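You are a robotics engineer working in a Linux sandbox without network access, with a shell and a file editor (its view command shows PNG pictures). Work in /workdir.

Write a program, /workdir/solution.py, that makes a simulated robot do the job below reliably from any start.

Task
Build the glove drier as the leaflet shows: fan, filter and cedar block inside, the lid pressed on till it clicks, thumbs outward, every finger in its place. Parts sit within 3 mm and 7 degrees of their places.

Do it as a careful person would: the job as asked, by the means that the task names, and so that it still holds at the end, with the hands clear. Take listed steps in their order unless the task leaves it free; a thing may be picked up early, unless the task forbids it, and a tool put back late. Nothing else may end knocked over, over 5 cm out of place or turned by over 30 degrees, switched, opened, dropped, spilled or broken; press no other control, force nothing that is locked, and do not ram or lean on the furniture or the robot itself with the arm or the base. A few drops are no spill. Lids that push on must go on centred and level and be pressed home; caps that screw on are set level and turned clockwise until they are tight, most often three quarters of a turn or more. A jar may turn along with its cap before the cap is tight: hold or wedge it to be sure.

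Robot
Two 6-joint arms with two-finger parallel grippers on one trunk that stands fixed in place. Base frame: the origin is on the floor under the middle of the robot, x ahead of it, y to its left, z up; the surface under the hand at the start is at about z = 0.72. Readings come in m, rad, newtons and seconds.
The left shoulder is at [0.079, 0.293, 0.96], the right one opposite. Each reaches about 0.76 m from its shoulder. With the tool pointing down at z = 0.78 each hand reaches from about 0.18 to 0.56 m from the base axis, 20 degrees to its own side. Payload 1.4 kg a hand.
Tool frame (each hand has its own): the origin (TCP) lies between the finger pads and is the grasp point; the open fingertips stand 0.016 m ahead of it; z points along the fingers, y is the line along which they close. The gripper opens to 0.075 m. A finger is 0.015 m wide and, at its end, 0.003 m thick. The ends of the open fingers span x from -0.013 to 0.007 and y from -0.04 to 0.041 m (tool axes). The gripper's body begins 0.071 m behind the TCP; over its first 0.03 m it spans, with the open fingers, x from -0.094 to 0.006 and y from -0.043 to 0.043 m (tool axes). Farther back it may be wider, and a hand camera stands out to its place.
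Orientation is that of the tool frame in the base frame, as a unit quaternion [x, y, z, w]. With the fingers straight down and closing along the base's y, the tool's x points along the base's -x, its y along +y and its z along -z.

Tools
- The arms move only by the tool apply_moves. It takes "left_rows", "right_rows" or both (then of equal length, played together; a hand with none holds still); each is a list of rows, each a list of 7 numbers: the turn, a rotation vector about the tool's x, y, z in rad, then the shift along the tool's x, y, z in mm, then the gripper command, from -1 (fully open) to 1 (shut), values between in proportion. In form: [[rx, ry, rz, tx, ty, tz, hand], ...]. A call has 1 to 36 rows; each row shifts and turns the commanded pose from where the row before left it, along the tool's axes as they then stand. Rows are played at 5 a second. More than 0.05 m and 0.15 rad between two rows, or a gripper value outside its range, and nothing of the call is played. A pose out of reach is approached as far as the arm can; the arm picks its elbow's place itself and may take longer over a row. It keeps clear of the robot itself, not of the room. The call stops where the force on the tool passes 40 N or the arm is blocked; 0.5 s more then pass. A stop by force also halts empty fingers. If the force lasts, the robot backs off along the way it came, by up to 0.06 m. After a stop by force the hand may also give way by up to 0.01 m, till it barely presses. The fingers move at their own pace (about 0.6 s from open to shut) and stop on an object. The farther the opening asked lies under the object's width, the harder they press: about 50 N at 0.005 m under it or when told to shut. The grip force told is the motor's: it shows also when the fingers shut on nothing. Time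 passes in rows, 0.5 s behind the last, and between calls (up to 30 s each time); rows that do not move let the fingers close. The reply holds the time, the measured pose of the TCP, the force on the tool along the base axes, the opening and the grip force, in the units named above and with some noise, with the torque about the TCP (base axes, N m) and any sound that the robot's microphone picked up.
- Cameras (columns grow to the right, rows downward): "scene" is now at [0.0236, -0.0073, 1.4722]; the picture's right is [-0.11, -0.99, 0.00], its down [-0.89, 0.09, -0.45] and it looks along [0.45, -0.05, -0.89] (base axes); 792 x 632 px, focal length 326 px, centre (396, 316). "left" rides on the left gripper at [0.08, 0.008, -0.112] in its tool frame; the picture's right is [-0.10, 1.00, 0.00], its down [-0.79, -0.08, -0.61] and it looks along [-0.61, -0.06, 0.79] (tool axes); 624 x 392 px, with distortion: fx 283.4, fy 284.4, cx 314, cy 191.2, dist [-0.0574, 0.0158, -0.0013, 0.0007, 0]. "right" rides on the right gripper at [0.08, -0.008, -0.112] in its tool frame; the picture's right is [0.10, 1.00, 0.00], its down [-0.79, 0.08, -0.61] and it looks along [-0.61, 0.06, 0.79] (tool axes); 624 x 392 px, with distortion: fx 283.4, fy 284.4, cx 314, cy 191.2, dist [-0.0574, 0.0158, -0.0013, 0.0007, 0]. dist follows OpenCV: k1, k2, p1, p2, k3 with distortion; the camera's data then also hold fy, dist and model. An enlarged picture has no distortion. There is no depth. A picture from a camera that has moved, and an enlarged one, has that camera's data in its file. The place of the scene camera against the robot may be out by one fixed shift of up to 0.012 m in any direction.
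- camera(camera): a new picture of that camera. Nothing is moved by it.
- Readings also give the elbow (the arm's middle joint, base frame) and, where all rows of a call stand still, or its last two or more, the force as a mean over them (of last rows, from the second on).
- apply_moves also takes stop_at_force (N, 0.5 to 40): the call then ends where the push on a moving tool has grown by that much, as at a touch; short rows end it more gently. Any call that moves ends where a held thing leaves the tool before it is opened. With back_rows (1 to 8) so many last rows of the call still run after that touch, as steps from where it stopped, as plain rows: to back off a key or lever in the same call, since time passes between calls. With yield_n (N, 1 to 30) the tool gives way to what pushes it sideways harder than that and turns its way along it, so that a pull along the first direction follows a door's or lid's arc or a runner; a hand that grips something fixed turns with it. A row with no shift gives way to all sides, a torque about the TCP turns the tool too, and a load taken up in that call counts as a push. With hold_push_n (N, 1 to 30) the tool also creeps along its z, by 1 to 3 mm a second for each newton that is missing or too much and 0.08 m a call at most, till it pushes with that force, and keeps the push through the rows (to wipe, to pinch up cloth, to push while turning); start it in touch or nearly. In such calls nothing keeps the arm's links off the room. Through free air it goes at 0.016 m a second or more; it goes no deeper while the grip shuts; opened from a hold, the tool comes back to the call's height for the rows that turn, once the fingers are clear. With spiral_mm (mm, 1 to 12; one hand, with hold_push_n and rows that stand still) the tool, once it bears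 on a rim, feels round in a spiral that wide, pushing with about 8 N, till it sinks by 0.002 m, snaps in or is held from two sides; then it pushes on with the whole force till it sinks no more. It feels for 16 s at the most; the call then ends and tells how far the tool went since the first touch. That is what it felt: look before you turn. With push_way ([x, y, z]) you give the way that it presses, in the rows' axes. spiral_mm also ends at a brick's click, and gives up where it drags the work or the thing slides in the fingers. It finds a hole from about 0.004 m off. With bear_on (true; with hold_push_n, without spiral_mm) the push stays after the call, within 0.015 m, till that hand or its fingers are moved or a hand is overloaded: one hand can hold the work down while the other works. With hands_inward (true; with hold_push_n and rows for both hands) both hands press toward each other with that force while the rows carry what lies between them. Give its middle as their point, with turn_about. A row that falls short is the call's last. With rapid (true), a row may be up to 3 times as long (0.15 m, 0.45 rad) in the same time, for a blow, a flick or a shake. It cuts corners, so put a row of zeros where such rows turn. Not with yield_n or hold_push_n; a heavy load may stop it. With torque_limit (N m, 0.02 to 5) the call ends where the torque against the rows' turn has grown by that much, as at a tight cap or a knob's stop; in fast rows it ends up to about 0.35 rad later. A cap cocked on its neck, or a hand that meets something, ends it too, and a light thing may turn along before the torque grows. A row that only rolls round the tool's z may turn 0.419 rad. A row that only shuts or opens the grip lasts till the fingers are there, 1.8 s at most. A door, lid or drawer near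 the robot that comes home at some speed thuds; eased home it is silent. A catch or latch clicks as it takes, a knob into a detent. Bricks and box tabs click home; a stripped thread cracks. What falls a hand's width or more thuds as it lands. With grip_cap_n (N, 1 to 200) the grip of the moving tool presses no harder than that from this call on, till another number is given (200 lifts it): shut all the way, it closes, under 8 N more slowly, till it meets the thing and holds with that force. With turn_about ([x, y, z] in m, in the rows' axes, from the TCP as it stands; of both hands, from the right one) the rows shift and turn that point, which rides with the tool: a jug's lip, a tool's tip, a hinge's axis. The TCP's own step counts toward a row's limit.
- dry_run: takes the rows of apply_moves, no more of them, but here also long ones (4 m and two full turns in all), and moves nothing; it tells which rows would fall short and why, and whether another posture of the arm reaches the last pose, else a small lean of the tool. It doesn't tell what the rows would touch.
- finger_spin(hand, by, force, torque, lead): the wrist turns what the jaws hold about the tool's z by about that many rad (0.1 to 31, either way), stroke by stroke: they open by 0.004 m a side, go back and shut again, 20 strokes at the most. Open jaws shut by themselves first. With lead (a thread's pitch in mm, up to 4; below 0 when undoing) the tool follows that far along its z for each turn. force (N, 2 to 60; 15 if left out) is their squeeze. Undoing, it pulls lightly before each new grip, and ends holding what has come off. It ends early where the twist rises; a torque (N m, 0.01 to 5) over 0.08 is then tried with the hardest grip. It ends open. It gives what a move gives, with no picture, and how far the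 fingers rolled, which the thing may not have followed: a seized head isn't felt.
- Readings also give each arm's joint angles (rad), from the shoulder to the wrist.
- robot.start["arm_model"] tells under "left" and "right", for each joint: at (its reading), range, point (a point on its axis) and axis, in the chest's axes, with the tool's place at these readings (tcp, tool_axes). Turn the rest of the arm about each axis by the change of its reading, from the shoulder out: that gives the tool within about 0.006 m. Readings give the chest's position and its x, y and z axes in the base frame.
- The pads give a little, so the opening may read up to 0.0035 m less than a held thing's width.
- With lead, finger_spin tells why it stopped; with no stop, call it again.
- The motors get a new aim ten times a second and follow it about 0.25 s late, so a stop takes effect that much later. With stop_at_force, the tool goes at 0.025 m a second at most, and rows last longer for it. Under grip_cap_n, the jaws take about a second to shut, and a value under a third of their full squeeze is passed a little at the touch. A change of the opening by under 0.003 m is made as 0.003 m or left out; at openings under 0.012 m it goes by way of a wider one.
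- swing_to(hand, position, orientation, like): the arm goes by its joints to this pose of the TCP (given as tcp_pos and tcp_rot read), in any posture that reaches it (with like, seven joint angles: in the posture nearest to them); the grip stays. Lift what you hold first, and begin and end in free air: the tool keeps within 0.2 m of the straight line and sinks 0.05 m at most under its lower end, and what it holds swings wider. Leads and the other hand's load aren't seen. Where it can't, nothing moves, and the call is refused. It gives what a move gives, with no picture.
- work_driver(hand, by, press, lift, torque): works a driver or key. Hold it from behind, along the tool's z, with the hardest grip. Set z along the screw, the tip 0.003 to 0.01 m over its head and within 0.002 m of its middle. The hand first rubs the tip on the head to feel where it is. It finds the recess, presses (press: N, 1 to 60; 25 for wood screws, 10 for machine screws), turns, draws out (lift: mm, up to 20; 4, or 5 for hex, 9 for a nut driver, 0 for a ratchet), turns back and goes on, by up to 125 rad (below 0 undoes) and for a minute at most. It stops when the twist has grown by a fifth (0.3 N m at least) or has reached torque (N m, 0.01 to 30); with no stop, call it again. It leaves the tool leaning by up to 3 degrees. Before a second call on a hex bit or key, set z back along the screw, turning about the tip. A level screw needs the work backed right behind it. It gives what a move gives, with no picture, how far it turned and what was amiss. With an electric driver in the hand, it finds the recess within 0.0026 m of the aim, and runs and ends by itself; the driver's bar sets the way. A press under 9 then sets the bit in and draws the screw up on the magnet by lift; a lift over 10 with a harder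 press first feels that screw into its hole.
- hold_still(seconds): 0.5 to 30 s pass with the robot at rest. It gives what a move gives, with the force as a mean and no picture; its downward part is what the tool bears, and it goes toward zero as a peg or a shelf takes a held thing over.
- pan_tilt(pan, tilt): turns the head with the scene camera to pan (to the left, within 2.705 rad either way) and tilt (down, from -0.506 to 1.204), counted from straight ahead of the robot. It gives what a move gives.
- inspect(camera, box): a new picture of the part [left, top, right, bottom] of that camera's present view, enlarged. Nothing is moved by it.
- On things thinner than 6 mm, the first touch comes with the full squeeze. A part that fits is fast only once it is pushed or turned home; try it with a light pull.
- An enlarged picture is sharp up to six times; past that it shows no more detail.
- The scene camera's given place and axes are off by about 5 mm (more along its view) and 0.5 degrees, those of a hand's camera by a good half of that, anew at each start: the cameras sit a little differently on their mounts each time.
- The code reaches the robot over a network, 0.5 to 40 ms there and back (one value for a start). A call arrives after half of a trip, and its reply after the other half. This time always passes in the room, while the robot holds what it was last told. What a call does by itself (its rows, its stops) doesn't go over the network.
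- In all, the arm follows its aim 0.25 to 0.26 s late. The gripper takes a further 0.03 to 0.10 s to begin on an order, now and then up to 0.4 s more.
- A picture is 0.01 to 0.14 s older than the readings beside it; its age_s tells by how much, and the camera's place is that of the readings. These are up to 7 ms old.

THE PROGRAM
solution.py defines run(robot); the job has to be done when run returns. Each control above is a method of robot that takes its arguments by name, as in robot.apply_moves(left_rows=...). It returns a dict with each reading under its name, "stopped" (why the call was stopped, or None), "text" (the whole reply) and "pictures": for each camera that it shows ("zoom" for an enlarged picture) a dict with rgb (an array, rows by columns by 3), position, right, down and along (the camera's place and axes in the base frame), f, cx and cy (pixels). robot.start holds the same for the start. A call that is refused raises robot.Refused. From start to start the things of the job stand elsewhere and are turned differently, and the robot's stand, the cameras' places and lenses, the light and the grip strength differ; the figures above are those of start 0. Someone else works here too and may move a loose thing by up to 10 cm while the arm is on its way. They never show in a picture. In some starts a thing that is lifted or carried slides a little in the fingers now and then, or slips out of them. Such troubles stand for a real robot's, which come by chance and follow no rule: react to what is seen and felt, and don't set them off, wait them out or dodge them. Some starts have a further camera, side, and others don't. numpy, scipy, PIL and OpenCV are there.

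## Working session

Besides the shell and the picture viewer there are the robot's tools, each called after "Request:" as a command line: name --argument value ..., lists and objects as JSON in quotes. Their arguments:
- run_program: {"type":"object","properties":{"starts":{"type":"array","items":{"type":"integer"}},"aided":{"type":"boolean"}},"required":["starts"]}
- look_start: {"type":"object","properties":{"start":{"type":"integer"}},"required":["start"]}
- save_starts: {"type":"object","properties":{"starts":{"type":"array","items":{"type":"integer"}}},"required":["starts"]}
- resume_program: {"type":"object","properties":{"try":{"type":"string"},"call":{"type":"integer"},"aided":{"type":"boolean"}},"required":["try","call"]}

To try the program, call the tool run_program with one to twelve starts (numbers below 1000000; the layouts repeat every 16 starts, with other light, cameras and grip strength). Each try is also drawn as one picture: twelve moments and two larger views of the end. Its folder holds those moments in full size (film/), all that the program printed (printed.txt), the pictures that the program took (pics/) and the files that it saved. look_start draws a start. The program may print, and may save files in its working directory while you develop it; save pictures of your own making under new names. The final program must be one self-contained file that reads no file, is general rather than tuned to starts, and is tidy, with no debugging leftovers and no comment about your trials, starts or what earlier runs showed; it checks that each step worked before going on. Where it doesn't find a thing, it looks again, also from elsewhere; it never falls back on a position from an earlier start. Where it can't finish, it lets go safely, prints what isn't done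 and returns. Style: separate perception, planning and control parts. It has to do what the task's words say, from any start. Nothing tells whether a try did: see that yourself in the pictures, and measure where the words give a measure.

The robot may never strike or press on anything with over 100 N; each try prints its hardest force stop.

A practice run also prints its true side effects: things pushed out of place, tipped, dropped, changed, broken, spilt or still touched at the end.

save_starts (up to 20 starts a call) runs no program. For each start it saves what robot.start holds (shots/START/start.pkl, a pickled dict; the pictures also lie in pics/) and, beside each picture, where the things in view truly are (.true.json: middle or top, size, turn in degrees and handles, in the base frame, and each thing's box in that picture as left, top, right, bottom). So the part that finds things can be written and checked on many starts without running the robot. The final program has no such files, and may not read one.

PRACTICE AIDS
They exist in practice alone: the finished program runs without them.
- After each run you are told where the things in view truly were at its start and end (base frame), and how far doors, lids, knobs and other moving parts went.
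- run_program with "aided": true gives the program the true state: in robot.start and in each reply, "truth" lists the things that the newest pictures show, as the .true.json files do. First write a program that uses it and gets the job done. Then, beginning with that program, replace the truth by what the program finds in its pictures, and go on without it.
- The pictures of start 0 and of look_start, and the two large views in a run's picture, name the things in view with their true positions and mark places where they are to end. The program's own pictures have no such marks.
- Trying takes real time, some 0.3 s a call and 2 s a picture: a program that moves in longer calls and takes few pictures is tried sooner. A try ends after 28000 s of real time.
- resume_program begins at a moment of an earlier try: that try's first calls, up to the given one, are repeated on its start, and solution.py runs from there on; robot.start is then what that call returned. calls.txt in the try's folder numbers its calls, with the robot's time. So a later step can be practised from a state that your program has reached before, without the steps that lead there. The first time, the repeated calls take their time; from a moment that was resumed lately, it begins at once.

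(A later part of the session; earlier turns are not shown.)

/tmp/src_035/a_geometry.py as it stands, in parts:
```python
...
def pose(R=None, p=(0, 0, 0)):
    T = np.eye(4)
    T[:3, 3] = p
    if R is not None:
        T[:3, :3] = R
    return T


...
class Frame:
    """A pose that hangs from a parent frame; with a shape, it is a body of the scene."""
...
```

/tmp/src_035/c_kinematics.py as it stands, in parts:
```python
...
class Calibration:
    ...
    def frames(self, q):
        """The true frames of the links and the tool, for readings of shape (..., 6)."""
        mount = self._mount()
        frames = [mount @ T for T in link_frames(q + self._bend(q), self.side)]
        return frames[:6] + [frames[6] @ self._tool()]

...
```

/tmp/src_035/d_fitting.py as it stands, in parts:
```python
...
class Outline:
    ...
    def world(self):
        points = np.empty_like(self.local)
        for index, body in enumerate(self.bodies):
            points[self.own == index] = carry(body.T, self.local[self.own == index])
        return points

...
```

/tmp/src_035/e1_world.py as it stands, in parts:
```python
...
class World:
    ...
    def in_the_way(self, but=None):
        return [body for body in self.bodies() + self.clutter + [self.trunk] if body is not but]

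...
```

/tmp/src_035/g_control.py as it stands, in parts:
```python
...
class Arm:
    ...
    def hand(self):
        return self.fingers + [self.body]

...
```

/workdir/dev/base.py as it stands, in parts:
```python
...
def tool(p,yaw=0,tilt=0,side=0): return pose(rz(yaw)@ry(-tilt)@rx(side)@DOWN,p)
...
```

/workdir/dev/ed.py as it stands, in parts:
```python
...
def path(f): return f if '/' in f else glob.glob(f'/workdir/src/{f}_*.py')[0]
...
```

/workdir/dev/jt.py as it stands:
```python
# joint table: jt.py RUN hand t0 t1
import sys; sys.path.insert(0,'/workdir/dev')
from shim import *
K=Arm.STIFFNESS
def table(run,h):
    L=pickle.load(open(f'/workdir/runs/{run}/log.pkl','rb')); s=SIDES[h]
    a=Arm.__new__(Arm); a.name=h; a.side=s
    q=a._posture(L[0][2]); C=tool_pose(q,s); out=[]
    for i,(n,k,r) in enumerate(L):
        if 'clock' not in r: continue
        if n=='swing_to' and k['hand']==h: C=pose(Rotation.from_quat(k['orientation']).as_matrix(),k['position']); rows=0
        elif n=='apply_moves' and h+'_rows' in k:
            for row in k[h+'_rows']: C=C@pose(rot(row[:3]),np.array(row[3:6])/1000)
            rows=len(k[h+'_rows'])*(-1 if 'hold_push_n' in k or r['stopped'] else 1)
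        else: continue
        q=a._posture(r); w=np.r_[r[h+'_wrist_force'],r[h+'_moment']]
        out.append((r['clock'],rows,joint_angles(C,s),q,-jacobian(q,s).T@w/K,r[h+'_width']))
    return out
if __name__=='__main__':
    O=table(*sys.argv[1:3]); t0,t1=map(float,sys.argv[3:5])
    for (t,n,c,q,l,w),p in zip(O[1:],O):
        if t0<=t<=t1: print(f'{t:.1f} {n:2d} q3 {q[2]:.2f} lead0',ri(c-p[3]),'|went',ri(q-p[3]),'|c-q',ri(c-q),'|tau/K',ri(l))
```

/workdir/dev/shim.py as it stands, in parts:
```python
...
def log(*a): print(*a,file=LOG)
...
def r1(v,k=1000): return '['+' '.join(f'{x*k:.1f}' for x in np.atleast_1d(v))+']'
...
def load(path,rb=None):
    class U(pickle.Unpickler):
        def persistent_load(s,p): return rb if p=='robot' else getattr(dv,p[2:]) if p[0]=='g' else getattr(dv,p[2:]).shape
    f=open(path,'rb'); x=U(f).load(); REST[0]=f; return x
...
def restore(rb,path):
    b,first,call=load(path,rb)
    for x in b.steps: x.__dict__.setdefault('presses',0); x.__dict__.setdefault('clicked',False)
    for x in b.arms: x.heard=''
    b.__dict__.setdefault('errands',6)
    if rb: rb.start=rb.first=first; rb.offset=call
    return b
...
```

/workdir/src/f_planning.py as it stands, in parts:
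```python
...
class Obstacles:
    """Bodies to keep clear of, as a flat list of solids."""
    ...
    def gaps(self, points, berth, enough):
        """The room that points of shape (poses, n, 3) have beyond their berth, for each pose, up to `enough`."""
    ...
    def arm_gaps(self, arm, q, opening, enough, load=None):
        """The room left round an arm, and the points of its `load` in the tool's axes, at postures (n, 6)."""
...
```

```bash
cd /workdir; cat > /tmp/t5.py <<'E'
import sys; sys.path.insert(0,'/workdir/dev')
from jt import *
b=restore(None,'/workdir/runs/036_start97/ck_4.pkl'); L,R=b.arms if b.arms[0].name=='left' else b.arms[::-1]
O=table('036_start97','right')
for t,n,c,q,l,w in O:
    if 546<t<550 or 632<t<636:
        T=R.model.pose(q); print(t,n,np.round(q,2),r1(T[:3,3]),'cmd',r1(R.model.pose(c)[:3,3]))
        for name,bodies in (('trunk',[Frame(shape=TRUNK)]),('left',L.hand()+L.limbs),('world',[x for x in b.world.in_the_way() if x.shape is not TRUNK])):
            ob=Obstacles(bodies); fr=R.model.frames(q[None]); 
            g=[ob.gaps((balls@fr[link][:,:3,:3].transpose(0,2,1)+fr[link][:,None,:3,3]),r,.2)[0] for link,balls,r in LIMB_BALLS]
            print('   ',name,r1(np.array(g)),'all',r1(ob.arm_gaps(R,q[None],w,.2)))
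print('left tool',r1(L.tool.T[:3,3]),L.q)
L_=pickle.load(open('/workdir/runs/036_start97/log.pkl','rb'))
for n,k,r in L_:
    if 538<r.get('clock',0)<551 or (n=='dry_run' and 0): print(n,r['clock'],r.get('right_wrist_force'),r.get('right_moment'),r.get('left_wrist_force'),r.get('left_tcp_pos'))
E
python /tmp/t5.py; cat runs/036_start97/ck.txt | head -6; grep -n "def in_the_way" -A8 src/e1_world.py
```

```text
546.6 -26 [ 1.23  1.04  0.93  0.76  1.56 -0.01] [250.2 214.4 808.7] cmd [226.3 230.5 797.5]
    trunk [82.8 97.2 37.2 58.0] all [21.4]
    left [200.0 72.0 55.7 50.9] all [50.9]
    world [86.8 101.2 40.2 61.5] all [5.1]
547.3 0 [ 1.23  1.04  0.93  0.76  1.55 -0.01] [250.7 214.2 808.4] cmd [250.2 214.4 808.7]
    trunk [82.6 96.9 37.7 58.6] all [21.8]
    left [200.0 72.2 55.9 51.2] all [51.2]
    world [86.6 100.9 40.7 61.6] all [4.7]
549.5 8 [ 1.22  0.92  0.99  0.81  1.55 -0.01] [247.6 201.1 847.0] cmd [247.4 197.7 858.4]
    trunk [97.6 135.2 71.6 95.9] all [22.8]
    left [200.0 84.5 68.1 55.4] all [46.7]
    world [101.6 139.2 75.6 99.9] all [25.8]
632.5 -26 [ 1.22  1.02  0.97  0.75  1.55 -0.01] [253.4 209.2 809.6] cmd [226.1 230.9 797.2]
    trunk [85.4 98.2 40.8 62.1] all [23.9]
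    left [200.0 77.4 61.4 54.2] all [54.2]
    world [89.4 102.2 43.8 65.1] all [6.1]
633.2 0 [ 1.22  1.02  0.97  0.75  1.55 -0.01] [253.6 208.7 809.2] cmd [253.4 209.2 809.6]
    trunk [85.4 97.8 40.9 62.3] all [23.9]
    left [200.0 77.6 61.7 54.7] all [54.7]
    world [89.4 101.8 43.9 65.3] all [5.9]
635.4 8 [ 1.21  0.91  1.02  0.8   1.55 -0.01] [250.3 193.7 844.5] cmd [249.4 192.0 857.6]
    trunk [99.2 133.4 69.4 92.9] all [24.8]
    left [200.0 89.5 74.1 59.5] all [50.7]
    world [103.2 137.4 73.4 96.9] all [27.8]
left tool [280.5 383.3 1055.7] [ 0.3034 -0.098   1.5945  1.4496  1.5707  0.2984]
swing_to 541.0 [-0.1, -0.3, 0.4] [0.04, -0.02, 0.0] [0.9, 0.8, -1.8] [0.2837, 0.3852, 1.0624]
apply_moves 546.6 [1.8, 3.0, -0.1] [0.03, 0.03, -0.01] [-0.6, 0.8, -0.6] [0.2837, 0.3852, 1.0624]
swing_to 547.3 [0.7, 2.0, 0.2] [-0.02, -0.02, -0.04] [0.0, 0.9, 0.4] [0.2837, 0.3853, 1.0624]
apply_moves 549.5 [2.1, 5.0, 0.3] [0.03, -0.06, 0.01] [-0.2, -0.4, 0.9] [0.2837, 0.3853, 1.0624]
0 54
1 336
2 410
3 460
4 519
5 618
25:    def in_the_way(self, but=None):
26-        return [body for body in self.bodies() + self.clutter + [self.trunk] if body is not but]
27-
28-    def all_of(self, kind):
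29-        return [part for part in self.parts if part.kind is kind]
30-
31-    def ground(self, points):
32-        """The height of the mat or the table under points."""
33-        local = carry(inv(self.mat.T), points)[..., :2]
```

```bash
cd /workdir; cat > /tmp/t6.py <<'E'
import pickle,collections,re,glob
L=pickle.load(open('/workdir/runs/036_start97/log.pkl','rb'))
i=next(i for i,(n,k,r) in enumerate(L) if 546<r.get('clock',0)<547)
for n,k,r in L[i-7:i+1]:
    print(n,{a:(len(v) if isinstance(v,list) else v) for a,v in k.items()},r['text'][:330].replace('\n',' | '))
C=collections.Counter()
for f in glob.glob('/workdir/runs/036_start*/log.pkl'):
    for n,k,r in pickle.load(open(f,'rb')):
        if n=='dry_run': C[re.sub(r'-?[0-9.]+','N',r['text'])[:260]]+=1
for t,c in C.most_common(12): print(c,t.replace('\n',' | '))
E
python /tmp/t6.py
```

```text
dry_run {'left_rows': 1} left hand would fall short: row 1 (row 1: the arm would meet the robot's body; short by 0.039 m and 0.157 rad; no clear posture reaches the last pose from here; it does with the tool turned by [-0.157, 0.209, 0.07] rad about the base axes)
dry_run {'left_rows': 1} left hand would fall short: row 1 (row 1: the arm would meet the robot's body; short by 0.006 m and 0.017 rad; no clear posture reaches the last pose from here; it does with the tool turned by [-0.262, 0.052, 0.0] rad about the base axes)
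dry_run {'right_rows': 1} every row is in reach
dry_run {'right_rows': 1} every row is in reach
dry_run {'right_rows': 1} every row is in reach
swing_to {'hand': 'right', 'position': 3, 'orientation': 4, 'like': 7} clock: 541.0 | left_tcp_pos: [0.2837, 0.3852, 1.0624] | left_tcp_rot: [0.0, 0.994, 0.035, 0.1] | left_wrist_force: [0.9, 0.8, -1.8] | left_moment: [-0.02, -0.01, 0.0] | left_width: 0.0749 | left_finger_force: 0.1 | left_joint angles: [-0.304, -0.108, 0.0, 1.581, 1.456, 1.578, -0.304] | left_elbow: [0.052, 0.2971, 1.2219] | right_tcp_pos: [0.2831,
dry_run {'right_rows': 25} every row is in reach
apply_moves {'right_rows': 26} clock: 546.6 | left_tcp_pos: [0.2837, 0.3852, 1.0624] | left_tcp_rot: [0.0, 0.994, 0.035, 0.1] | left_wrist_force: [-0.6, 0.8, -0.6] | left_moment: [0.01, 0.0, 0.01] | left_width: 0.0749 | left_finger_force: 0.0 | left_joint angles: [-0.304, -0.108, 0.0, 1.581, 1.456, 1.578, -0.304] | left_elbow: [0.052, 0.2971, 1.2219] | right_tcp_pos: [0.2438, 
701 every row is in reach
64 left hand would fall short: row N (row N: the arm would meet the robot's body; short by N m and N rad; no clear posture reaches the last pose from here; it does with the tool turned by [N, N, N] rad about the base axes)
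8 right hand would fall short: row N (row N: the arm would meet the robot's body; short by N m and N rad; another posture of the arm reaches the last pose)
7 right hand would fall short: row N (row N: the arm would meet the robot's body; short by N m and N rad; no clear posture reaches the last pose from here; it does with the tool turned by [N, N, N] rad about the base axes)
3 right hand would fall short: row N (row N: joint N at its end (N is at the shoulder); short by N m and N rad; another posture of the arm reaches the last pose)
2 right hand would fall short: row N (row N: joint N, N at its end (N is at the shoulder); short by N m and N rad; another posture of the arm reaches the last pose)
```

```bash
cd /workdir; grep -l "giving up" runs/0*/log.txt runs/035*/printed.txt | while read f; do echo $f $(grep -h "giving up" $f | cut -c1-140); done; cat src/a_geometry.py src/b_models.py
```

```text
runs/026_start1/log.txt !! t=5 giving up: the mat's edges aren't where its felt is
runs/027_start1/log.txt !! t=80 giving up: the cedar block couldn't be fitted
runs/027_start2/log.txt !! t=625 giving up: the right palm couldn't be fitted
runs/027_start3/log.txt !! t=157 giving up: the filter couldn't be fitted
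runs/027_start4/log.txt !! t=128 giving up: the cedar block couldn't be fitted
runs/032_start67/log.txt !! t=1670 giving up: the right wrist tube couldn't be fitted
import itertools

import cv2
import numpy as np
from scipy.optimize import least_squares
from scipy.spatial import ConvexHull, HalfspaceIntersection
from scipy.spatial.transform import Rotation

MM = 1e-3
DEG = np.pi / 180
X, Y, Z = np.eye(3)


class Trouble(Exception):
    """A step did not work out; the message says what was seen or felt."""


def note(*what):
    """Progress report."""
    print(*what)


# ======================================================================================
# Geometry: rigid poses and convex solids
# ======================================================================================

def norm(v):
    return np.sqrt((np.asarray(v, float) ** 2).sum(-1))


def unit(v):
    return np.asarray(v, float) / np.maximum(norm(v), 1e-12)[..., None]


def rot(vector):
    return cv2.Rodrigues(np.asarray(vector, float))[0]


def rotvec(R):
    return Rotation.from_matrix(R).as_rotvec()


def pose(R=None, p=(0, 0, 0)):
    T = np.eye(4)
    T[:3, 3] = p
    if R is not None:
        T[:3, :3] = R
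    return T


def shift(x, y, z):
    return pose(None, (x, y, z))


def turn(axis, angle):
    return pose(rot(np.asarray(axis) * angle))


def inv(T):
    return pose(T[:3, :3].T, -T[:3, :3].T @ T[:3, 3])


def rigid(T):
    """T with the rounding errors taken out of its rotation."""
    R = T[:3, :3]
    return pose(1.5 * R - .5 * R @ R.T @ R, T[:3, 3])


def carry(T, points):
    return np.asarray(points) @ T[:3, :3].T + T[:3, 3]


def moved(T, by):
    """T shifted along the axes of its parent frame."""
    return pose(T[:3, :3], T[:3, 3] + by)


def twisted(T, x):
    """T shifted by x[:3] and turned by x[3:], both in its own axes."""
    return T @ pose(rot(x[3:]), x[:3])


def twist(A, B):
    """The inverse of twisted: what takes A to B."""
    D = inv(A) @ B
    return np.r_[D[:3, 3], rotvec(D[:3, :3])]


def blend(A, B, t):
    return twisted(A, twist(A, B) * t)


def angle_between(a, b):
    return np.arccos(np.clip(unit(a) @ unit(b), -1, 1))


def aligning(a, b):
    """The least rotation that takes direction a to direction b."""
    axis = np.cross(a, b)
    if norm(axis) < 1e-9:
        axis = np.cross(a, X if abs(unit(a)[0]) < .9 else Y)
    return rot(unit(axis) * angle_between(a, b))


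def yaw_of(T):
    return np.arctan2(T[1, 0] - T[0, 1], T[0, 0] + T[1, 1])


def hull_faces(points):
    """Planes (normal, offset) of the convex hull, and its edges as (start, end, face, face)."""
    hull = ConvexHull(points)
    planes, face_of = [], []
    for equation in hull.equations:
        same = np.flatnonzero(np.abs(np.reshape(planes, (-1, 4)) - equation).max(1) < 1e-6)
        face_of.append(same[0] if len(same) else len(planes))
        if not len(same):
            planes.append(equation)
    edges = [(*points[np.delete(hull.simplices[i], k)], face_of[i], face_of[j])
             for i, around in enumerate(hull.neighbors) for k, j in enumerate(around)
             if i < j and face_of[i] != face_of[j]]
    return np.array(planes), edges


class Solid:
    """The convex hull of points given in mm, with edges rounded by `radius` mm.

    `traced` solids lend their edges to pose fitting; `paint` is a flat mark with no bulk.
    """

    def __init__(self, points, colour, radius=0., traced=True, paint=False):
        points = np.array(points, float) * MM
        self.colour, self.radius, self.traced, self.paint = np.array(colour, float), radius * MM, traced, paint
        self.planes, self.edges = hull_faces(points)
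        self.corners = points[ConvexHull(points).vertices]
        self.normals = self.planes[:, :3]
        if radius:
            core = HalfspaceIntersection(self.planes + [0, 0, 0, self.radius], self.corners.mean(0))
            planes, self.edges = hull_faces(np.unique(core.intersections.round(10), axis=0))
            self.normals = planes[:, :3]


def box(x, y, z):
    """Corners of a box; a single number stands for a range from minus to plus that."""
    return np.array(list(itertools.product(*[(-r, r) if np.isscalar(r) else r for r in (x, y, z)])), float)


def lathe(profile, at=(0, 0), sides=24):
    """Points of a body turned about a vertical axis, from (radius, height) pairs."""
    angles = (np.arange(sides) + .5) * 2 * np.pi / sides
    grow = 2 / (1 + np.cos(np.pi / sides))
    return np.array([(at[0] + r * grow * np.cos(a), at[1] + r * grow * np.sin(a), z)
                     for r, z in profile for a in angles])


def slab(outline, x):
    """Points of an outline in (y, z), drawn out along x."""
    return np.array([(side, y, z) for side in ((-x, x) if np.isscalar(x) else x) for y, z in outline], float)


class Shape:
    """A union of convex solids, with points along its edges and over its skin."""

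    def __init__(self, solids, step=1.5 * MM):
        self.solids = solids
        self.bulk = [s for s in solids if not s.paint]
        self.planes = np.vstack([s.planes for s in solids])
        self.starts = np.cumsum([0] + [len(s.planes) for s in solids[:-1]])
        self.owner = np.repeat(np.arange(len(solids)), [len(s.planes) for s in solids])
        self.colours = np.array([s.colour for s in solids])
        self.corners = np.vstack([s.corners for s in solids])
        self.low, self.high = self.corners.min(0), self.corners.max(0)
        self.centre = (self.low + self.high) / 2
        self.reach = norm(self.corners - self.centre).max()
        self._sample_edges(step)
        self._skins = {}

    def _sample_edges(self, step):
        rows = [np.zeros((0, 14))]
        for index, solid in enumerate(self.solids):
            for a, b, f, g in solid.edges if solid.traced else ():
                length = norm(b - a)
                count = int(np.clip(round(length / step), 1, 120))
                if length > .2 * MM:
                    along = a + (b - a) * (np.arange(count)[:, None] + .5) / count
                    rest = np.r_[(b - a) / length, solid.normals[f], solid.normals[g], solid.radius, index]
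                    rows.append(np.c_[along, np.tile(rest, (count, 1))])
        rows = np.vstack(rows)
        points, normals, radius, index = rows[:, :3], rows[:, 6:12].reshape(-1, 2, 3), rows[:, 12], rows[:, 13].astype(int)
        bare = np.zeros((len(rows), 2), bool)
        for k in (0, 1):
            inward = -unit(normals[:, 1 - k] - normals[:, k] * (normals[:, 0] * normals[:, 1]).sum(1)[:, None])
            depth = self.depths(points + normals[:, k] * (radius[:, None] + .05 * MM) + inward * .2 * MM)
            depth[np.arange(len(rows)), index] = 1
            depth[:, [s.paint for s in self.solids]] = 1
            bare[:, k] = depth.min(1) > 0
        keep = bare.any(1)
        self.edge_points, self.edge_ways, self.edge_normals = points[keep], rows[keep, 3:6], normals[keep]
        self.edge_radius, self.edge_solid, self.edge_bare = radius[keep], index[keep], bare[keep]

    def depths(self, points):
        """For each point and solid, a lower bound of the distance (negative inside)."""
        return np.maximum.reduceat(points @ self.planes[:, :3].T + self.planes[:, 3], self.starts, axis=1)

    def distance(self, points):
        return self.depths(points).min(1)

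    def cast(self, origin, ways, skip):
        """Where rays first meet a solid other than `skip`: distance, solid and face normal."""
        height = (self.planes[:, :3] @ origin + self.planes[:, 3]).astype(np.float32)
        slope = (ways @ self.planes[:, :3].T).astype(np.float32)
        with np.errstate(divide="ignore", invalid="ignore"):
            t = -height / slope
        entry = np.where(slope < 0, t, np.float32(-9))
        enter = np.maximum.reduceat(entry, self.starts, axis=1)
        leave = np.minimum.reduceat(np.where(slope < 0, np.float32(9), t), self.starts, axis=1)
        enter[~((enter < leave) & (enter > 0)) | (skip[:, None] == np.arange(len(self.solids)))] = np.inf
        solid = enter.argmin(1)
        face = np.where(self.owner == solid[:, None], entry, -np.inf).argmax(1)
        return enter.min(1), solid, self.planes[face, :3]

    def skin(self, spacing):
        """Points about `spacing` apart that cover the surface, corners included."""
        if spacing not in self._skins:
            points = []
            for solid in self.bulk:
                for a, b, c in solid.corners[ConvexHull(solid.corners).simplices]:
                    n = int(np.ceil(max(norm(b - a), norm(c - a), norm(c - b)) / spacing * 1.5))
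                    i, j = np.triu_indices(n + 1)
                    points.append(a + np.outer(i / n, b - a) + np.outer(1 - j / n, c - a))
            points = np.vstack(points)
            points = points[self.distance(points) > -.3 * MM]
            points = points[np.argsort(-norm(points - self.centre))]
            self._skins[spacing] = points[np.unique(np.floor(points / spacing), axis=0, return_index=True)[1]]
        return self._skins[spacing]


class Frame:
    """A pose that hangs from a parent frame; with a shape, it is a body of the scene."""

    def __init__(self, local=None, parent=None, shape=None, name=""):
        self.local = np.eye(4) if local is None else local
        self.parent, self.shape, self.name = parent, shape, name

    @property
    def T(self):
        return self.local if self.parent is None else self.parent.T @ self.local

    @T.setter
    def T(self, T):
        self.local = rigid(T if self.parent is None else inv(self.parent.T) @ T)

    @property
    def middle(self):
        return carry(self.T, self.shape.centre)

    def hang_from(self, parent):
        T = self.T
        self.parent = parent
        self.T = T

    def hangs_from(self, other):
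        return self is other or (self.parent is not None and self.parent.hangs_from(other))

    def copy(self):
        """A free-standing snapshot of this frame."""
        return Frame(self.T, None, self.shape, self.name)
# ======================================================================================
# Models: the parts, their surroundings and the gripper (sizes in mm)
# ======================================================================================

WHITE, GREY, BLACK = (228, 228, 226), (175, 175, 178), (46, 46, 48)
WOOD, FELT = (192, 164, 117), (75, 99, 80)
MAT_THICKNESS = 9 * MM
OPEN = 75 * MM


def peg(radius, low, high, at=(0, 0)):
    return lathe([(radius, low), (radius, high - 1), (radius - 1, high)], at, 16)


def spigot(x, y, low, high, at=(0, 0)):
    return np.r_[box(x, y, (low, high - 1.2)), box(x - 1.2, y - 1.2, (high - 1.2, high))] + (*at, 0)


def mat_shape():
    solids = [Solid(box((-230.3, 110), 440.3, (-9, -.1)), WOOD), Solid(box((-226.2, 105.8), 436.2, (-1, 0)), FELT)]
    for side in (1, -1):
        solids += [Solid(peg(4, 0, 10, (55, side * y)), WOOD) for y in range(195, 400, 50)]
        solids.append(Solid(spigot(8.6, 14.6, 0, 12.2, (-45, side * 300)), WOOD))
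    solids += [Solid(box((-165, -125), (y - 3, y + 3), (0, 8.2)), WOOD) for y in (-362.4, -378)]
    return Shape(solids, 3 * MM)


def base_shape():
    solids = [Solid(box(51, 136, (0, 8)), WHITE, traced=False), Solid(lathe([(19, 8), (19, 12.2)], sides=32), BLACK),
              Solid(peg(2.6, 12.2, 34.3), (120, 120, 120))]
    for s in (1, -1):
        solids += [Solid(box((s * 50.8, s * 55), 140, (0, 46)), WHITE, .6),
                   Solid(box(55, (s * 135.8, s * 140), (0, 46)), WHITE, .6),
                   Solid(box(18.5, (88 + s * 25.6, 88 + s * 28.5), (8, 16)), WHITE)]
        for t in (1, -1):
            solids += [Solid(box((t * 15.6, t * 18.5), (88 + s * 12.2, 88 + s * 25.6), (8, 16)), WHITE),
                       Solid(box((t * 43, t * 50.8), (-80 + s * 4.3, -80 + s * 8.5), (8, 35.3)), WHITE)]
    return Shape(solids, 2 * MM)


def lid_shape():
    solids = [Solid(box(55, 140, (0, 4)), GREY, .6), Solid(box(50.5, 135.5, (-7, 0)), GREY, traced=False),
              Solid(lathe([(14, 4), (14, 22.4), (12.2, 24.2)], sides=32), WHITE)]
    for y in (72, -72):
        solids += [Solid(spigot(9, 15, 4, 22, (0, y)), (150, 150, 153)),
                   Solid(box(4.9, (y - 10.9, y + 10.9), (21, 22.05)), BLACK, paint=True)]
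    return Shape(solids, 2 * MM)


def wrist_shape():
    return Shape([Solid(box(15, 22, (0, 40.2)), BLACK, 4.7), Solid(spigot(9, 15, 40.2, 58), (66, 66, 68))])


def palm_shape():
    foot = box(14, 21.8, (0, 5.4))
    solids = [Solid(np.r_[foot, box(14, 48, (31, 61))], WHITE, .6),
              Solid(np.r_[foot, box(14, (21.8, 75.2), (29.7, 37))], WHITE, .6),
              Solid(peg(4.4, 37, 54, (0, 64.2)), WHITE)]
    return Shape(solids + [Solid(peg(4.4, 61, 78, (0, y)), WHITE) for y in (-36, -12, 12, 36)])


def filter_shape():
    mesh = [Solid(box(46.9, (s * 3, s * 4.05), (3.6, 26.4)), (205, 205, 208), paint=True) for s in (1, -1)]
    return Shape([Solid(box(50.5, 4, (0, 30)), (45, 125, 200), .5)] + mesh)


def fan_shape():
    return Shape([Solid(lathe([(28, 0), (28, 24)], sides=48), BLACK),
                  Solid(lathe([(22, 23), (22, 24.05)], sides=32), (22, 22, 22), paint=True)])


def tube_shape(radius, height, colour):
    dome = [(radius * np.cos(a), height - radius * (1 - np.sin(a))) for a in np.radians([0, 18, 36, 54, 72, 86])]
    rings = [Solid(lathe([(radius + .05, z - .5), (radius + .05, z + .5)]), (25, 25, 25), paint=True)
             for z in np.arange(25, height - radius, 9)]
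    return Shape([Solid(lathe([(radius, 0)] + dome), colour)] + rings)


def finger_shape(side):
    """A finger in the tool's axes, with its pad at y = 0."""
    def cut(z, back, front, inner, outer):
        return box((back, front), (side * inner, side * outer), (z, z))

    tip, waist, root = cut(15.4, -5.7, 6.5, 0, 2.8), cut(-12, -29, 7.4, .8, 7.1), cut(-54, -62, 8.8, 2.7, 23)
    heel = np.r_[root, cut(-66, -90, 8, 2.7, 24), cut(-49, -90, -62, 2.7, 22), cut(-38, -60, -50, 2.7, 17)]
    return Shape([Solid(np.r_[tip, waist], BLACK), Solid(np.r_[waist, root], BLACK), Solid(heel, BLACK, traced=False)], MM)


def block(x, y, z, colour=BLACK):
    """A box that only hides things or stands in the way."""
    return Shape([Solid(box(x, y, z), colour, traced=False)])


FINGERS = [finger_shape(1), finger_shape(-1)]
GRIPPER = Shape([Solid(points, BLACK, traced=False) for points in (
    box((-94, 8), 45, (-92, -66)), lathe([(31, -170), (31, -92)], (-44, 0), 12), box((-96, -70), 20, (-122, -92)))])
CAMERA_MOUNT = Shape([Solid(np.r_[box((66, 104), 24, (-136, -98)), box((-20, 0), 14, (-135, -110))], BLACK, traced=False)])
CAMERA = Shape([Solid(points, BLACK, traced=False) for points in (
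    box(13, 13, (-26, -1)), np.r_[box(6, 5, 5) + (0, 0, -13), box(6, 5, 5) + (0, 83, 51)])])
LIMBS = {1: block(45, 45, (0, 300)), 2: block((-45, 285), 45, (-20, 105)), 3: block(42, 42, (-110, 30))}
PLATE = Shape([Solid(box((-300, 154), 407, (885, 893)), (70, 70, 70))])
TRUNK = Shape([Solid(box((-300, 157), 412, (865, 897)), BLACK, traced=False),
               Solid(box((-300, 140), 407, (0, 850)), BLACK, traced=False)])


class Grasp:
    """Where the tool stands in a part's axes, how wide the part is there and what speaks against it.

    A `rough` one leaves it open how the part comes to sit in the fingers.
    """

    def __init__(self, T, width, cost, rough=False):
        self.T, self.width, self.cost, self.rough = T, width, cost, rough


FINGERTIP = box((-5.7, 6.5), 0, (15.4, 15.4))


def grasps_across(axis, width, spots, angles, cost=0., down=-Z, bite=None):
    """Grasps that close along `axis` on the spots, coming in at the given angles from the direction `down`.

    With `bite`, the fingers take hold by their very tips, which go only so far past the spot in that direction.
    """
    grasps = []
    for spot, angle, sign in itertools.product(spots, angles, (1, -1)):
        y, z = axis * sign, rot(axis * angle * DEG) @ down
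        R, tcp = np.c_[np.cross(y, z), y, z], np.array(spot, float)
        if bite is not None:
            tcp -= z * 10
            tcp += down * (bite - ((tcp - spot + FINGERTIP @ R.T) @ down).max())
        grasps.append(Grasp(pose(R, tcp * MM), width * MM, cost))
    return grasps


def grasps_on_corners(axis, width, middle, corners, cost, bite):
    """Fingertip grasps from all round the corners of a box's section, which are given from its middle."""
    return [grasp for corner in corners
            for grasp in grasps_across(axis, width, [np.add(middle, corner)], leans(55, 5), cost, -unit(np.sign(corner)), bite)]


def leans(most, step=7.5):
    return np.arange(-most, most + 1, step)


class Kind:
    """A sort of part.

    `order` turns about its z leave it as it was. It can rest with any of `ups` pointing upward.
    Its `makeshifts` are further grasps for when it is lying down or hard to get at.
    Over the last `sinks` mm it is guided into its seat, where it is pushed with the first of the `forces` that will do.
    """

    def __init__(self, name, shape, hue, order, ups, grasps=(), makeshifts=(), sinks=0, forces=(5, 10), squeeze=200):
        self.name, self.shape, self.hue, self.ups = name, shape, hue, ups
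        self.grasps, self.all_grasps = grasps, [*grasps, *makeshifts]
        self.sinks, self.forces, self.push, self.squeeze = sinks * MM, forces, forces[0], squeeze
        self.round, self.large = order > 4, shape.reach > .1
        self.symmetries = np.array([turn(Z, 2 * np.pi * k / order) for k in range(order)])
        self.dark_spots = [Shape([Solid(solid.corners / MM, BLACK, traced=False)])
                           for solid in shape.solids if hue == "white" and solid.colour.max() < 90]

    def off_rest(self, up):
        """The angle between a direction in the part's axes and the nearest that is upward when it rests."""
        if self.round:
            up = np.array([norm(up[:2]), 0, up[2]])
        return min(angle_between(up, sign * rest) for rest in self.ups for sign in (1, -1))

    def resting(self, up, yaw, place):
        """The pose with `up` upward, in which the part's middle is over `place` and it rests at that height."""
        R = rot(Z * yaw) @ aligning(up, Z)
        low = (self.shape.corners @ R.T)[:, 2].min()
        return pose(R, np.r_[place[:2] - (R @ self.shape.centre)[:2], place[2] - low])


def tube_kind(name, radius, height, hue, colour):
    grasps = [grasp for depth, cost in ((radius + 10, 0), (radius + 5, .4))
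              for grasp in grasps_across(Y, 2 * radius, [(0, 0, height - depth)], np.arange(0, 91, 7.5), cost)]
    lying = grasps_across(Y, 2 * radius, [(0, 0, height - radius - 9)], leans(60), .5, -X, radius - 2)
    lying += grasps_across(Y, 2 * radius, [(0, 0, height / 2), (0, 0, 12)], leans(60, 15), 1.5, -X, radius - 2)
    return Kind(name, tube_shape(radius, height, colour), hue, 24, [Z, X], grasps, lying, 17, (0, 2, 6))


BASE = Kind("base", base_shape(), "white", 1, [Z])
CEDAR = Kind("cedar block", Shape([Solid(box(15, 25, (0, 24)), (180, 88, 55), 1.2)]), "rust", 2, [Z, X, Y],
             grasps_across(X, 30, [(0, 0, 20)], leans(67.5)) + grasps_across(Y, 50, [(0, 0, 25.5)], leans(67.5), .3),
             grasps_across(X, 30, [(0, 0, 24)], leans(60), 2, bite=10) + grasps_across(Y, 50, [(0, 0, 24)], leans(60), 2, bite=9)
             + grasps_on_corners(X, 30, 12 * Z, [(0, 25, 12), (0, 25, -12)], 3, 15)
             + grasps_on_corners(Y, 50, 12 * Z, [(15, 0, 12), (15, 0, -12)], 3, 15)
             + grasps_on_corners(Z, 24, 12 * Z, [(15, 25, 0), (15, -25, 0)], 3, 15),
             8)
FILTER = Kind("filter", filter_shape(), "blue", 2, [Z, Y, X],
              grasps_across(Y, 8, [(0, 0, 26)], leans(60)),
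              grasps_across(Y, 8, [(22, 0, 30), (40, 0, 30)], leans(60), 4, bite=14)
              + grasps_across(Y, 8, [(50, 0, 15)], leans(45, 15), 4, -X, 20)
              + grasps_across(Z, 30, [(x, 0, 15) for x in (-30, 0, 30)], leans(52.5), 2, -Y, 2.8),
              38)
FAN = Kind("fan", fan_shape(), "black", 24, [Z, X],
           grasps_across(Y, 56, [(0, 0, 20)], np.arange(0, 68, 7.5)),
           grasps_across(Y, 56, [(0, 0, 24)], np.arange(0, 61, 5), 1.5, bite=10)
           + grasps_across(Y, 56, [(0, 0, 4)], np.arange(0, 68, 7.5), .5, Z)
           + grasps_across(Y, 56, [(0, 0, 0)], np.arange(0, 61, 5), 1.5, Z, 10)
           + grasps_across(Y, 56, [(0, 0, 12)], leans(30, 15), 2, -X, 7)
           + grasps_across(Z, 24, [(28, 0, 12)], leans(45, 15), 2, -X, 14),
           22, squeeze=25)
LID = Kind("lid", lid_shape(), "white", 2, [Z],
           [grasp for k in range(12) for grasp in grasps_across(rot(Z * k * 15 * DEG) @ Y, 28, [(0, 0, 22.5)], leans(30))],
           (), 6, (30,))
WRIST_TUBE = Kind("wrist tube", wrist_shape(), "black", 2, [Z, X, Y],
                  grasps_across(X, 30, [(0, 0, 32)], leans(67.5)) + grasps_across(Y, 44, [(0, 0, 32)], leans(67.5), .1),
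                  grasps_across(X, 18, [(0, 0, 58)], leans(60), 2, bite=13)
                  + grasps_across(Y, 30, [(0, 0, 58)], leans(60), 2, bite=13)
                  + grasps_across(Y, 44, [(0, 0, 26)], leans(60, 15), 1, -X, 7)
                  + grasps_across(X, 30, [(0, 0, 26)], leans(60, 15), 1, -Y, 5),
                  18, (8, 16, 27))
PALM = Kind("palm", palm_shape(), "white", 1, [Z, X, -X],
            grasps_across(X, 28, [(0, 0, 53)], leans(67.5)),
            grasps_across(X, 28, [(0, -30, 61), (0, 30, 61)], leans(60), 3, bite=20)
            + grasps_across(Y, 32.8, [(0, 0, 78)], leans(45), 2, bite=13)
            + [grasp for up in (X, -X)
               for grasp in grasps_across(Y, 32.8, [(0, 0, 71)], leans(60), 2, -up, 8)
               + grasps_across(Y, 32.8, [(0, 0, 75)], leans(45, 5), 4, -up, 4.5)
               + grasps_across(Z, 61, [30.5 * Z + 14 * up], leans(45), 3, -up, 10.5)],
            18, (8, 16, 27))
THUMB = tube_kind("thumb", 9, 48, "rust", (235, 120, 40))
LITTLE = tube_kind("little finger", 7.5, 50, "yellow", (232, 200, 50))
MEDIUM = tube_kind("medium finger", 8, 64, "teal", (35, 160, 160))
LONG = tube_kind("long finger", 8, 75, "purple", (125, 70, 175))


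class Part(Frame):
    """A thing of some kind. One found in pictures has a `merit` from 0 to 1, the height of the `floor` that it
    was taken to stand level on, if any, and as `rivals` other poses that the pictures suggest.
    Its `origin` is where it lay flat before it was taken up."""

    def __init__(self, kind, T):
        super().__init__(T, None, kind.shape, kind.name)
        self.kind, self.doubtful = kind, False
        self.merit, self.floor, self.rivals, self.origin = 0., None, [], None

    def skin(self):
        return carry(self.T, self.shape.skin(max(3 * MM, self.shape.reach / 15)))

    def turned_over(self, axis):
        """The pose after half a turn about one of its own axes through its middle."""
        return self.T @ shift(*self.shape.centre) @ turn(axis, np.pi) @ shift(*-self.shape.centre)

    def keep_spin(self, before):
        """Take back a round part's turn about its own axis since it stood at `before`: no picture tells it."""
        if self.kind.round:
            self.local = pose(aligning(before[:3, 2], self.local[:3, 2]) @ before[:3, :3], self.local[:3, 3])


class Seat:
    """A place in the drier for one part of a kind, given in the axes of the part that holds it."""

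    def __init__(self, name, kind, holder=None, at=(0, 0, 0), yaw=0):
        self.name, self.kind, self.holder = name, kind, holder
        self.local = pose(rot(Z * yaw), np.array(at) * MM)
        self.part, self.presses, self.clicked = None, 0, False

    @property
    def T(self):
        return (self.holder.part or self.holder).T @ self.local

    @property
    def base(self):
        return self.holder.base if self.holder else self.part

    def symmetry_of(self, part):
        """The turn of the seat that brings it nearest to how a part stands."""
        return max(self.kind.symmetries, key=lambda S: np.trace(inv(self.T @ S) @ part.T))

    def misfit(self, part):
        """How far a part is beside the seat, how far above it, and by what angle it is off."""
        D = inv(self.T @ self.symmetry_of(part)) @ part.T
        return norm(D[:2, 3]), D[2, 3], angle_between(D[:3, 2], Z) if self.kind.round else norm(rotvec(D[:3, :3]))

    def guides(self, part):
        """Whether a part is far enough in to need no more than a push."""
        aside, gap, angle = self.misfit(part)
        return part.kind is self.kind and aside < 2.5 * MM and angle < 5 * DEG and -3 * MM < gap < self.kind.sinks * .6

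    def holds(self, part):
        """Whether a part sits right in it."""
        aside, gap, angle = self.misfit(part)
        return part.kind is self.kind and aside < 2 * MM and angle < 4 * DEG and -3 * MM < gap < 1.9 * MM

    def fill(self, part):
        part.hang_from(self.holder.part)
        part.T, self.part = blend(self.T, part.T @ inv(self.symmetry_of(part)), .3), part


def leaflet_steps():
    """The base's seat, and the other seats in the leaflet's order; a hand's fingers go in shortest first."""
    base = Seat("base", BASE)
    lid = Seat("lid", LID, base, (0, 0, 47))
    steps = [Seat("cedar block", CEDAR, base, (0, 88, 8)), Seat("filter", FILTER, base, (0, -80, 8)),
             Seat("fan", FAN, base, (0, 0, 12.2)), lid]
    wrists = {"left": Seat("left wrist tube", WRIST_TUBE, lid, (0, 72, 4)),
              "right": Seat("right wrist tube", WRIST_TUBE, lid, (0, -72, 4), np.pi)}
    palms = {side: Seat(f"{side} palm", PALM, wrist, (0, 0, 40.2)) for side, wrist in wrists.items()}
    fingers = [("thumb", THUMB, 64.2, 38.5), ("little finger", LITTLE, -36, 61.6), ("ring finger", MEDIUM, -12, 61.6),
               ("index finger", MEDIUM, 36, 61.6), ("middle finger", LONG, 12, 61.6)]
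    steps += [*wrists.values(), *palms.values()]
    steps += [Seat(f"{side} {name}", kind, palm, (0, y, z)) for side, palm in palms.items() for name, kind, y, z in fingers]
    return base, steps
```

```bash
cd /workdir; cat src/e1_world.py src/e3_looks.py
```

```text
# ======================================================================================
# Perception: what is known of the table
# ======================================================================================

def corners_of(*bodies):
    return np.vstack([carry(body.T, body.shape.corners) for body in bodies])


class World:
    """Everything on and round the table, in the robot's base frame."""

    def __init__(self):
        self.mat = Frame(shift(.45, 0, .729), None, mat_shape(), "mat")
        self.table = Frame(None, self.mat, block((-272, 600), 596, (-40, -9), WOOD), "table")
        self.plate = Frame(None, None, PLATE, "the robot's plate")
        self.walls = [Frame(None, self.mat, block((-700, 700), (side * 598, side * 700), (-9, 900), GREY), "wall")
                      for side in (1, -1)]
        self.trunk = Frame(None, None, TRUNK, "the robot's trunk")
        self.clutter, self.parts = [], []

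    def bodies(self):
        """What is known well enough to be drawn."""
        return [self.mat, self.table, self.plate] + self.walls + self.parts

    def in_the_way(self, but=None):
        return [body for body in self.bodies() + self.clutter + [self.trunk] if body is not but]

    def all_of(self, kind):
        return [part for part in self.parts if part.kind is kind]

    def ground(self, points):
        """The height of the mat or the table under points."""
        local = carry(inv(self.mat.T), points)[..., :2]
        on_mat = ((local > self.mat.shape.low[:2]) & (local < self.mat.shape.high[:2])).all(-1)
        return self.mat.T[2, 3] - np.where(on_mat, 0, MAT_THICKNESS)

    def floors(self, kind, point):
        """The heights at which a part may rest about a point: on the table, the mat, the base's floor or the lid."""
        floors = np.unique(self.ground(point + box(7 * MM, 7 * MM, 0)))
        for large, top in () if kind.large else ((BASE, 8 * MM), (LID, 4 * MM)):
            for support in self.all_of(large):
                if (np.abs(carry(inv(support.T), point)[:2]) < support.shape.high[:2] - 4 * MM).all():
                    floors = np.maximum(floors[-1:], support.T[2, 3] + top)
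        return floors

    def put_down(self, part, eye, floor=None):
        """Slide a part along the line of sight from `eye` till it rests on a floor, or else on what is nearest under it."""
        way, height = (part.middle - eye) / (part.middle - eye)[2], part.middle[2]
        part.T = moved(part.T, way * ((floor or self.mat.T[2, 3]) - corners_of(part)[:, 2].min()))
        if floor is None:
            corners, rises = corners_of(part), np.arange(0, .2, 1.5 * MM)
            part.T = moved(part.T, way * (self.ground(corners - way * MAT_THICKNESS / 2) - corners[:, 2]).max())
            line = part.middle + np.outer(rises, way)
            near = [other for other in self.parts
                    if other is not part and norm(line - other.middle).min() < other.shape.reach + part.shape.reach]
            if near:
                free = Obstacles(near).gaps(part.skin() + (line - part.middle)[:, None], -1.5 * MM, MM) > 0
                landings = np.flatnonzero(free & ~np.r_[False, free[:-1]])
                part.T = moved(part.T, way * rises[min(landings, key=lambda k: abs(line[k, 2] - height), default=0)])

    def let_tip(self, part):
        """Turn a part about its middle as its weight would, where it lies over the mat's edge."""
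        middle = part.middle
        skin = carry(part.T, part.shape.skin(2 * MM)) - middle

        def height(R):
            points = skin @ R.T
            return (self.ground(points + middle) - points[:, 2]).max()

        best = np.eye(3)
        for step in np.array([12, 8, 8, 4, 4, 4, 2, 2, 1]) * DEG:
            turns = [rot(rot(Z * bearing) @ X * step) @ best for bearing in np.arange(0, 360, 22.5) * DEG]
            best = min([best] + turns, key=lambda R: round(height(R) / (.1 * MM)))
        part.T = pose(best @ part.T[:3, :3], np.r_[middle[:2], height(best)] + best @ (part.T[:3, 3] - middle))

    def lies_flat(self, part):
        height = np.abs(corners_of(part)[:, 2].min() - self.floors(part.kind, part.middle)).min()
        return part.kind.off_rest(part.T[2, :3]) < 1.5 * DEG and height < 1.5 * MM

    def _gaps(self, part, points):
        """How far the points are from the mat, the table and the parts other than this one."""
        near = [body for body in [self.mat, self.table] + self.parts
                if body is not part and norm(body.middle - part.middle) < body.shape.reach + part.shape.reach]
        return np.min([body.shape.distance(carry(inv(body.T), points)) for body in near], 0)

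    def has_room(self, part):
        """Whether the place of a part isn't taken by something else."""
        return (self._gaps(part, (part.skin() + part.middle) / 2) < 0).mean() < .35

    def can_stay(self, part):
        """Whether a part would stay as it is posed: clear of the others, with its weight over what it touches."""
        skin = part.skin()
        gaps, sunk = self._gaps(part, skin), self.ground(skin[:, None] + box(2.5 * MM, 2.5 * MM, 0)).min(1) - skin[:, 2]
        if (gaps < -3 * MM).mean() > .03 or sunk.max() > 4 * MM:
            return False
        gaps = np.min([gaps] + [body.shape.distance(carry(inv(body.T), skin)) for body in self.clutter], 0)
        feet = skin[gaps < 2.5 * MM, :2].astype(np.float32)
        return len(feet) > 2 and cv2.pointPolygonTest(cv2.convexHull(feet), tuple(part.middle[:2]), True) > -3 * MM

    def loose_prior(self, part, place=3 * MM, angle=4 * DEG):
        if self.lies_flat(part):
            return Prior(part, (place, place, .3 * MM), (.3 * DEG, .3 * DEG, angle))
        return Prior(part, (place, place, 1.5 * MM), angle)

    def table_spots(self):
        """Points a little above the table, or above the drier where that stands, all over where parts may be."""
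        spots = carry(self.mat.T, grid((.24, .03), (.57, .03), 0, 0, 0, 0)[:, :3] + (-.02, 0, 0))
        spots[:, 2] = [self.floors(THUMB, spot)[-1] + 10 * MM for spot in spots]
        return spots[Obstacles(self.clutter + [self.trunk]).gaps(spots[:, None], 0., .01) > 0]

    def in_work_area(self, point):
        x, y, _ = carry(inv(self.mat.T), point)
        return -.31 < x < .24 and abs(y) < .6


class Head:
    """The scene camera."""

    POSES = [(0., 1.05), (0., 1.15), (.1, .98), (-.1, 1.1)]

    def __init__(self, robot):
        self.robot, self.frame, self.whole = robot, None, None

    def turn(self, pan, tilt):
        self.robot.pan_tilt(pan=pan, tilt=tilt)
        picture = self.robot.camera(camera="scene")["pictures"]["scene"]
        self.frame = Frame(View.mount(picture))
        self.whole = View.of(picture, self.frame)

    def _enlarged(self, box):
        return View.of(self.robot.inspect(camera="scene", box=[int(v) for v in box])["pictures"]["zoom"], self.frame)

    def picture(self, points):
        """An enlarged picture that holds the points, with a frame of its own."""
        view = self._enlarged(self.whole.box_round(points, 8, 6))
        view.frame = self.frame.copy()
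        return view

    def mosaic(self, zoom=3):
        """Enlarged pictures of all that the arms can reach, joined into one view."""
        pixels = self.whole.project(box((.12, .92), .66, (.72, .72)))
        tile, low, high = self.whole.size // zoom, pixels.min(0), pixels.max(0)
        counts = np.minimum(np.ceil((high - low) / tile), zoom).astype(int)
        first = np.clip((low + high - counts * tile) // 2, 0, self.whole.size - counts * tile)
        views = [self._enlarged([*(first + tile * at), *(first + tile * at + tile)]) for at in np.ndindex(*counts)]
        offsets = [np.round(views[0].centre - view.centre).astype(int) for view in views]
        image = np.zeros((*(offsets[-1] + views[-1].size)[::-1], 3), np.uint8)
        for (left, top), view in zip(offsets, views):
            image[top:top + view.size[1], left:left + view.size[0]] = view.image
        return View(image, views[0].f, views[0].centre, self.frame)


def locate_mat(world, view):
    """Find the mat by its green felt, and correct the scene camera's place by it and by the robot's plate."""
    small = view.shrunk(3)
    red, green, blue = cv2.split(cv2.GaussianBlur(small.image.astype(np.float32), (0, 0), 1))
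    felt = (1.76 * green > red + blue + 2) & (green > np.maximum(red, blue))
    felt = cv2.morphologyEx(felt.astype(np.uint8), cv2.MORPH_OPEN, np.ones((5, 5)))
    _, labels, stats, _ = cv2.connectedComponentsWithStats(felt)
    areas = np.r_[0, stats[1:, cv2.CC_STAT_AREA]]
    points = small.at_height(np.argwhere(areas[labels] > .25 * areas.max())[:, ::-1], world.mat.T[2, 3])[:, :2]
    if len(points) < 500:
        raise Trouble("the mat isn't in view")
    (_, right), (far, left) = np.percentile(points, (3, 97), axis=0)
    world.mat.T = shift(far - 96 * MM, (right + left) / 2, world.mat.T[2, 3])
    mat, camera = Prior(world.mat, (.02, .04, 0), (0, 0, 2 * DEG)), Prior(view.frame, 8 * MM, .5 * DEG)
    on_mat = [(small, [world.mat], world.bodies())]
    search(on_mat, mat, grid((.024, .002), (.06, .002), 0, 0, 0, (.03, .005)), 1.5)
    fit(on_mat, [mat, camera], (4, 3, 2))
    against_table = corners_of(world.table)[:, 0].min() < corners_of(world.plate)[:, 0].max() + 20 * MM
    traced = [world.mat] + [world.plate] * int(against_table)
    fit([(small, traced, world.bodies())], [mat, camera], (9, 9, 5, 3), 500)
    fit([(view, traced, world.bodies())], [mat, camera], (5, 3, 2, 1.3), 500)
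    if Outline(view, [world.mat], world.bodies()).agreement()[0][0] < .5:
        raise Trouble("the mat's edges aren't where its felt is")
# ======================================================================================
# Perception: looking through a hand's camera
# ======================================================================================

def locate_eye(arm, views):
    """Find where the camera sits on the gripper, from views of the fingers with their openings."""
    sights = []
    for view, width in views:
        fingers = [Frame(shift(0, side * width / 2, 0), arm.tool, shape) for side, shape in zip((1, -1), FINGERS)]
        sights.append((view, fingers, fingers + [arm.body]))
    prior = Prior(arm.eye, 3 * MM, .004, arm.tool.T[:3, :3])
    search(sights, prior, grid((7 * MM, .7 * MM), (7 * MM, .7 * MM), (6 * MM, 1.5 * MM), 0, 0, 0), 1.5)
    fit(sights, [prior], (5, 3, 2, 1.5))


def in_hand_prior(arm, loose=1.):
    """The held part can slide along the pads and turn between them more easily than it can do anything else."""
    place, angle = np.array([1.5 * loose, min(.7 * loose, 1), 1.5 * loose]), np.array([min(loose, 2), 2.5 * loose, min(loose, 2)])
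    return Prior(arm.held, place * MM, angle * DEG, arm.tool.T[:3, :3], inv(arm.held.local)[:3, 3])


def seated_prior(seat):
    """The base may slide, and what is built on it may rock a little in its seat."""
    if seat.holder is None:
        return Prior(seat.part, (MM, MM, .1 * MM), (.02 * DEG, .02 * DEG, .4 * DEG))
    prior = Prior(seat.part, .4 * MM, (.1 if seat.kind.large else 1) * DEG, pivot=np.zeros(3))
    prior.mean = seat.local @ prior.handle
    return prior


def drier_priors(seat):
    """For the part in a seat and those under it."""
    return [seated_prior(seat)] + (drier_priors(seat.holder) if seat.holder else [])


def refind_load(arm, sights, others, leeway):
    """Search for the held part in the fingers, where it may have slid or turned, unless it is about where it was.

    The less `leeway` it is thought to have had since it was last seen, the better another pose has to fit.
    """
    part, before, toll = arm.held, arm.held.local, .07 * 1.5 * MM / leeway
    sights, downhill, found = [(view, [part], scene) for view, _, scene in sights], unit(-arm.tool.T[2, :3] * [1, 0, 1]), []

    def attempt(start, toll, reach=0., swing=0.):
        part.local = start
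        prior = in_hand_prior(arm, max(reach / (2 * MM), 2 if toll else 1))
        if reach:
            search(sights[::2], prior, grid((reach, 1.5 * MM), 0, (reach, 1.5 * MM), 0, (swing, 3 * DEG), 0), 2.5)
        fit(sights, [prior], (6, 3, 1.5), 120)
        part.keep_spin(before)
        seen, sought = support(sights)
        pinched = part.shape.distance(carry(inv(part.local), box(3 * MM, 0, (-5 * MM, 13 * MM)))).min() < 3 * MM
        if not found or pinched and others.gaps(carry(arm.tool.T, arm.load())[None], 0., 0.)[0] > -3 * MM:
            found.append((seen / max(sought, .8 * found[0][2] if found else 1) - toll, part.local if toll else before, sought))
        return max(found, key=lambda entry: entry[0])[:2]

    merit, best = attempt(before, 0)
    for slide in np.r_[-9:-4:4.5, 4.5:32:4.5] * MM if merit < .9 - 2 * toll else ():
        merit, best = attempt(shift(*downhill * slide) @ before, toll + abs(slide))
    for reach, swing, enough in ((12 * MM, 15 * DEG, .8), (24 * MM, 48 * DEG, .65)):
        if merit < enough:
            merit, best = attempt(best, toll + 3 * reach, reach, swing)
    part.local = best


def look(world, arm, focus=None, priors=(), head=None, unheeded=None):
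    """Fit the tool's pose, and the frames of the priors, to new pictures, and teach the arm's calibration.

    The points of `focus` are also seen enlarged, by the hand's camera and by the `head`. The edges of the `unheeded`
    part and of all in it are left out. Gives, for each other body, the share of its edges that were found and their number.
    """
    free, wide = [prior.frame for prior in priors], arm.picture()
    scene = world.bodies() + arm.hand()
    traced = [world.mat] + [part for part in world.parts if part in free or not (part.doubtful or part.hangs_from(unheeded))]
    sights, priors = [(wide, traced, scene)], list(priors)
    if focus is not None:
        sights.append((arm.picture(focus), traced, scene))
    if head:
        sights.append((head.picture(focus), traced, scene + arm.limbs))
        priors.append(Prior(sights[-1][0].frame, .8 * MM, .02 * DEG))
    if arm.held in free:
        load = priors[free.index(arm.held)]
        refind_load(arm, sights, Obstacles(world.in_the_way(but=arm.held)), load.sigma[0])
        load.mean = arm.held.local @ load.handle
    spins = {part: part.local for part in free if part in world.parts}
    tool = Prior.from_covariance(arm.tool, arm.model.covariance())
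    doubt = tool.sigma[3:].max() + tool.sigma[:3].max() / .25
    if doubt > .02:
        reach, eye = min(2.5 * doubt, .16), Prior(arm.tool, .01, doubt, arm.eye.T[:3, :3], arm.eye.local[:3, 3])
        search([(wide, [body for body in traced if body is not arm.held], scene)], eye,
               grid(0, 0, 0, (reach, .012), (reach, .012), (reach * .7, .03)), 3.)
        fit(sights[:1], [tool], (6, 6, 5), 100)
    fit(sights[:1], [tool, *priors], (5, 3), 100)
    covariance = fit(sights, [tool, *priors], (5, 3, 2, 1.3), 160)
    for part, before in spins.items():
        part.keep_spin(before)
    found = np.array([Outline(*sight, 160).agreement(1.3 * np.sqrt(sight[0].f / wide.f)) for sight in sights[:2]])
    counts = found[..., 1].sum(0)
    shares = found.prod(-1).sum(0) / np.maximum(counts, 1)
    if shares @ counts > .5 * counts.sum():
        arm.model.learn(arm.tool.T, covariance[:6, :6])
    arm.tool.T = arm.model.pose(arm.q)
    return dict(zip(traced, zip(shares, counts)))
```

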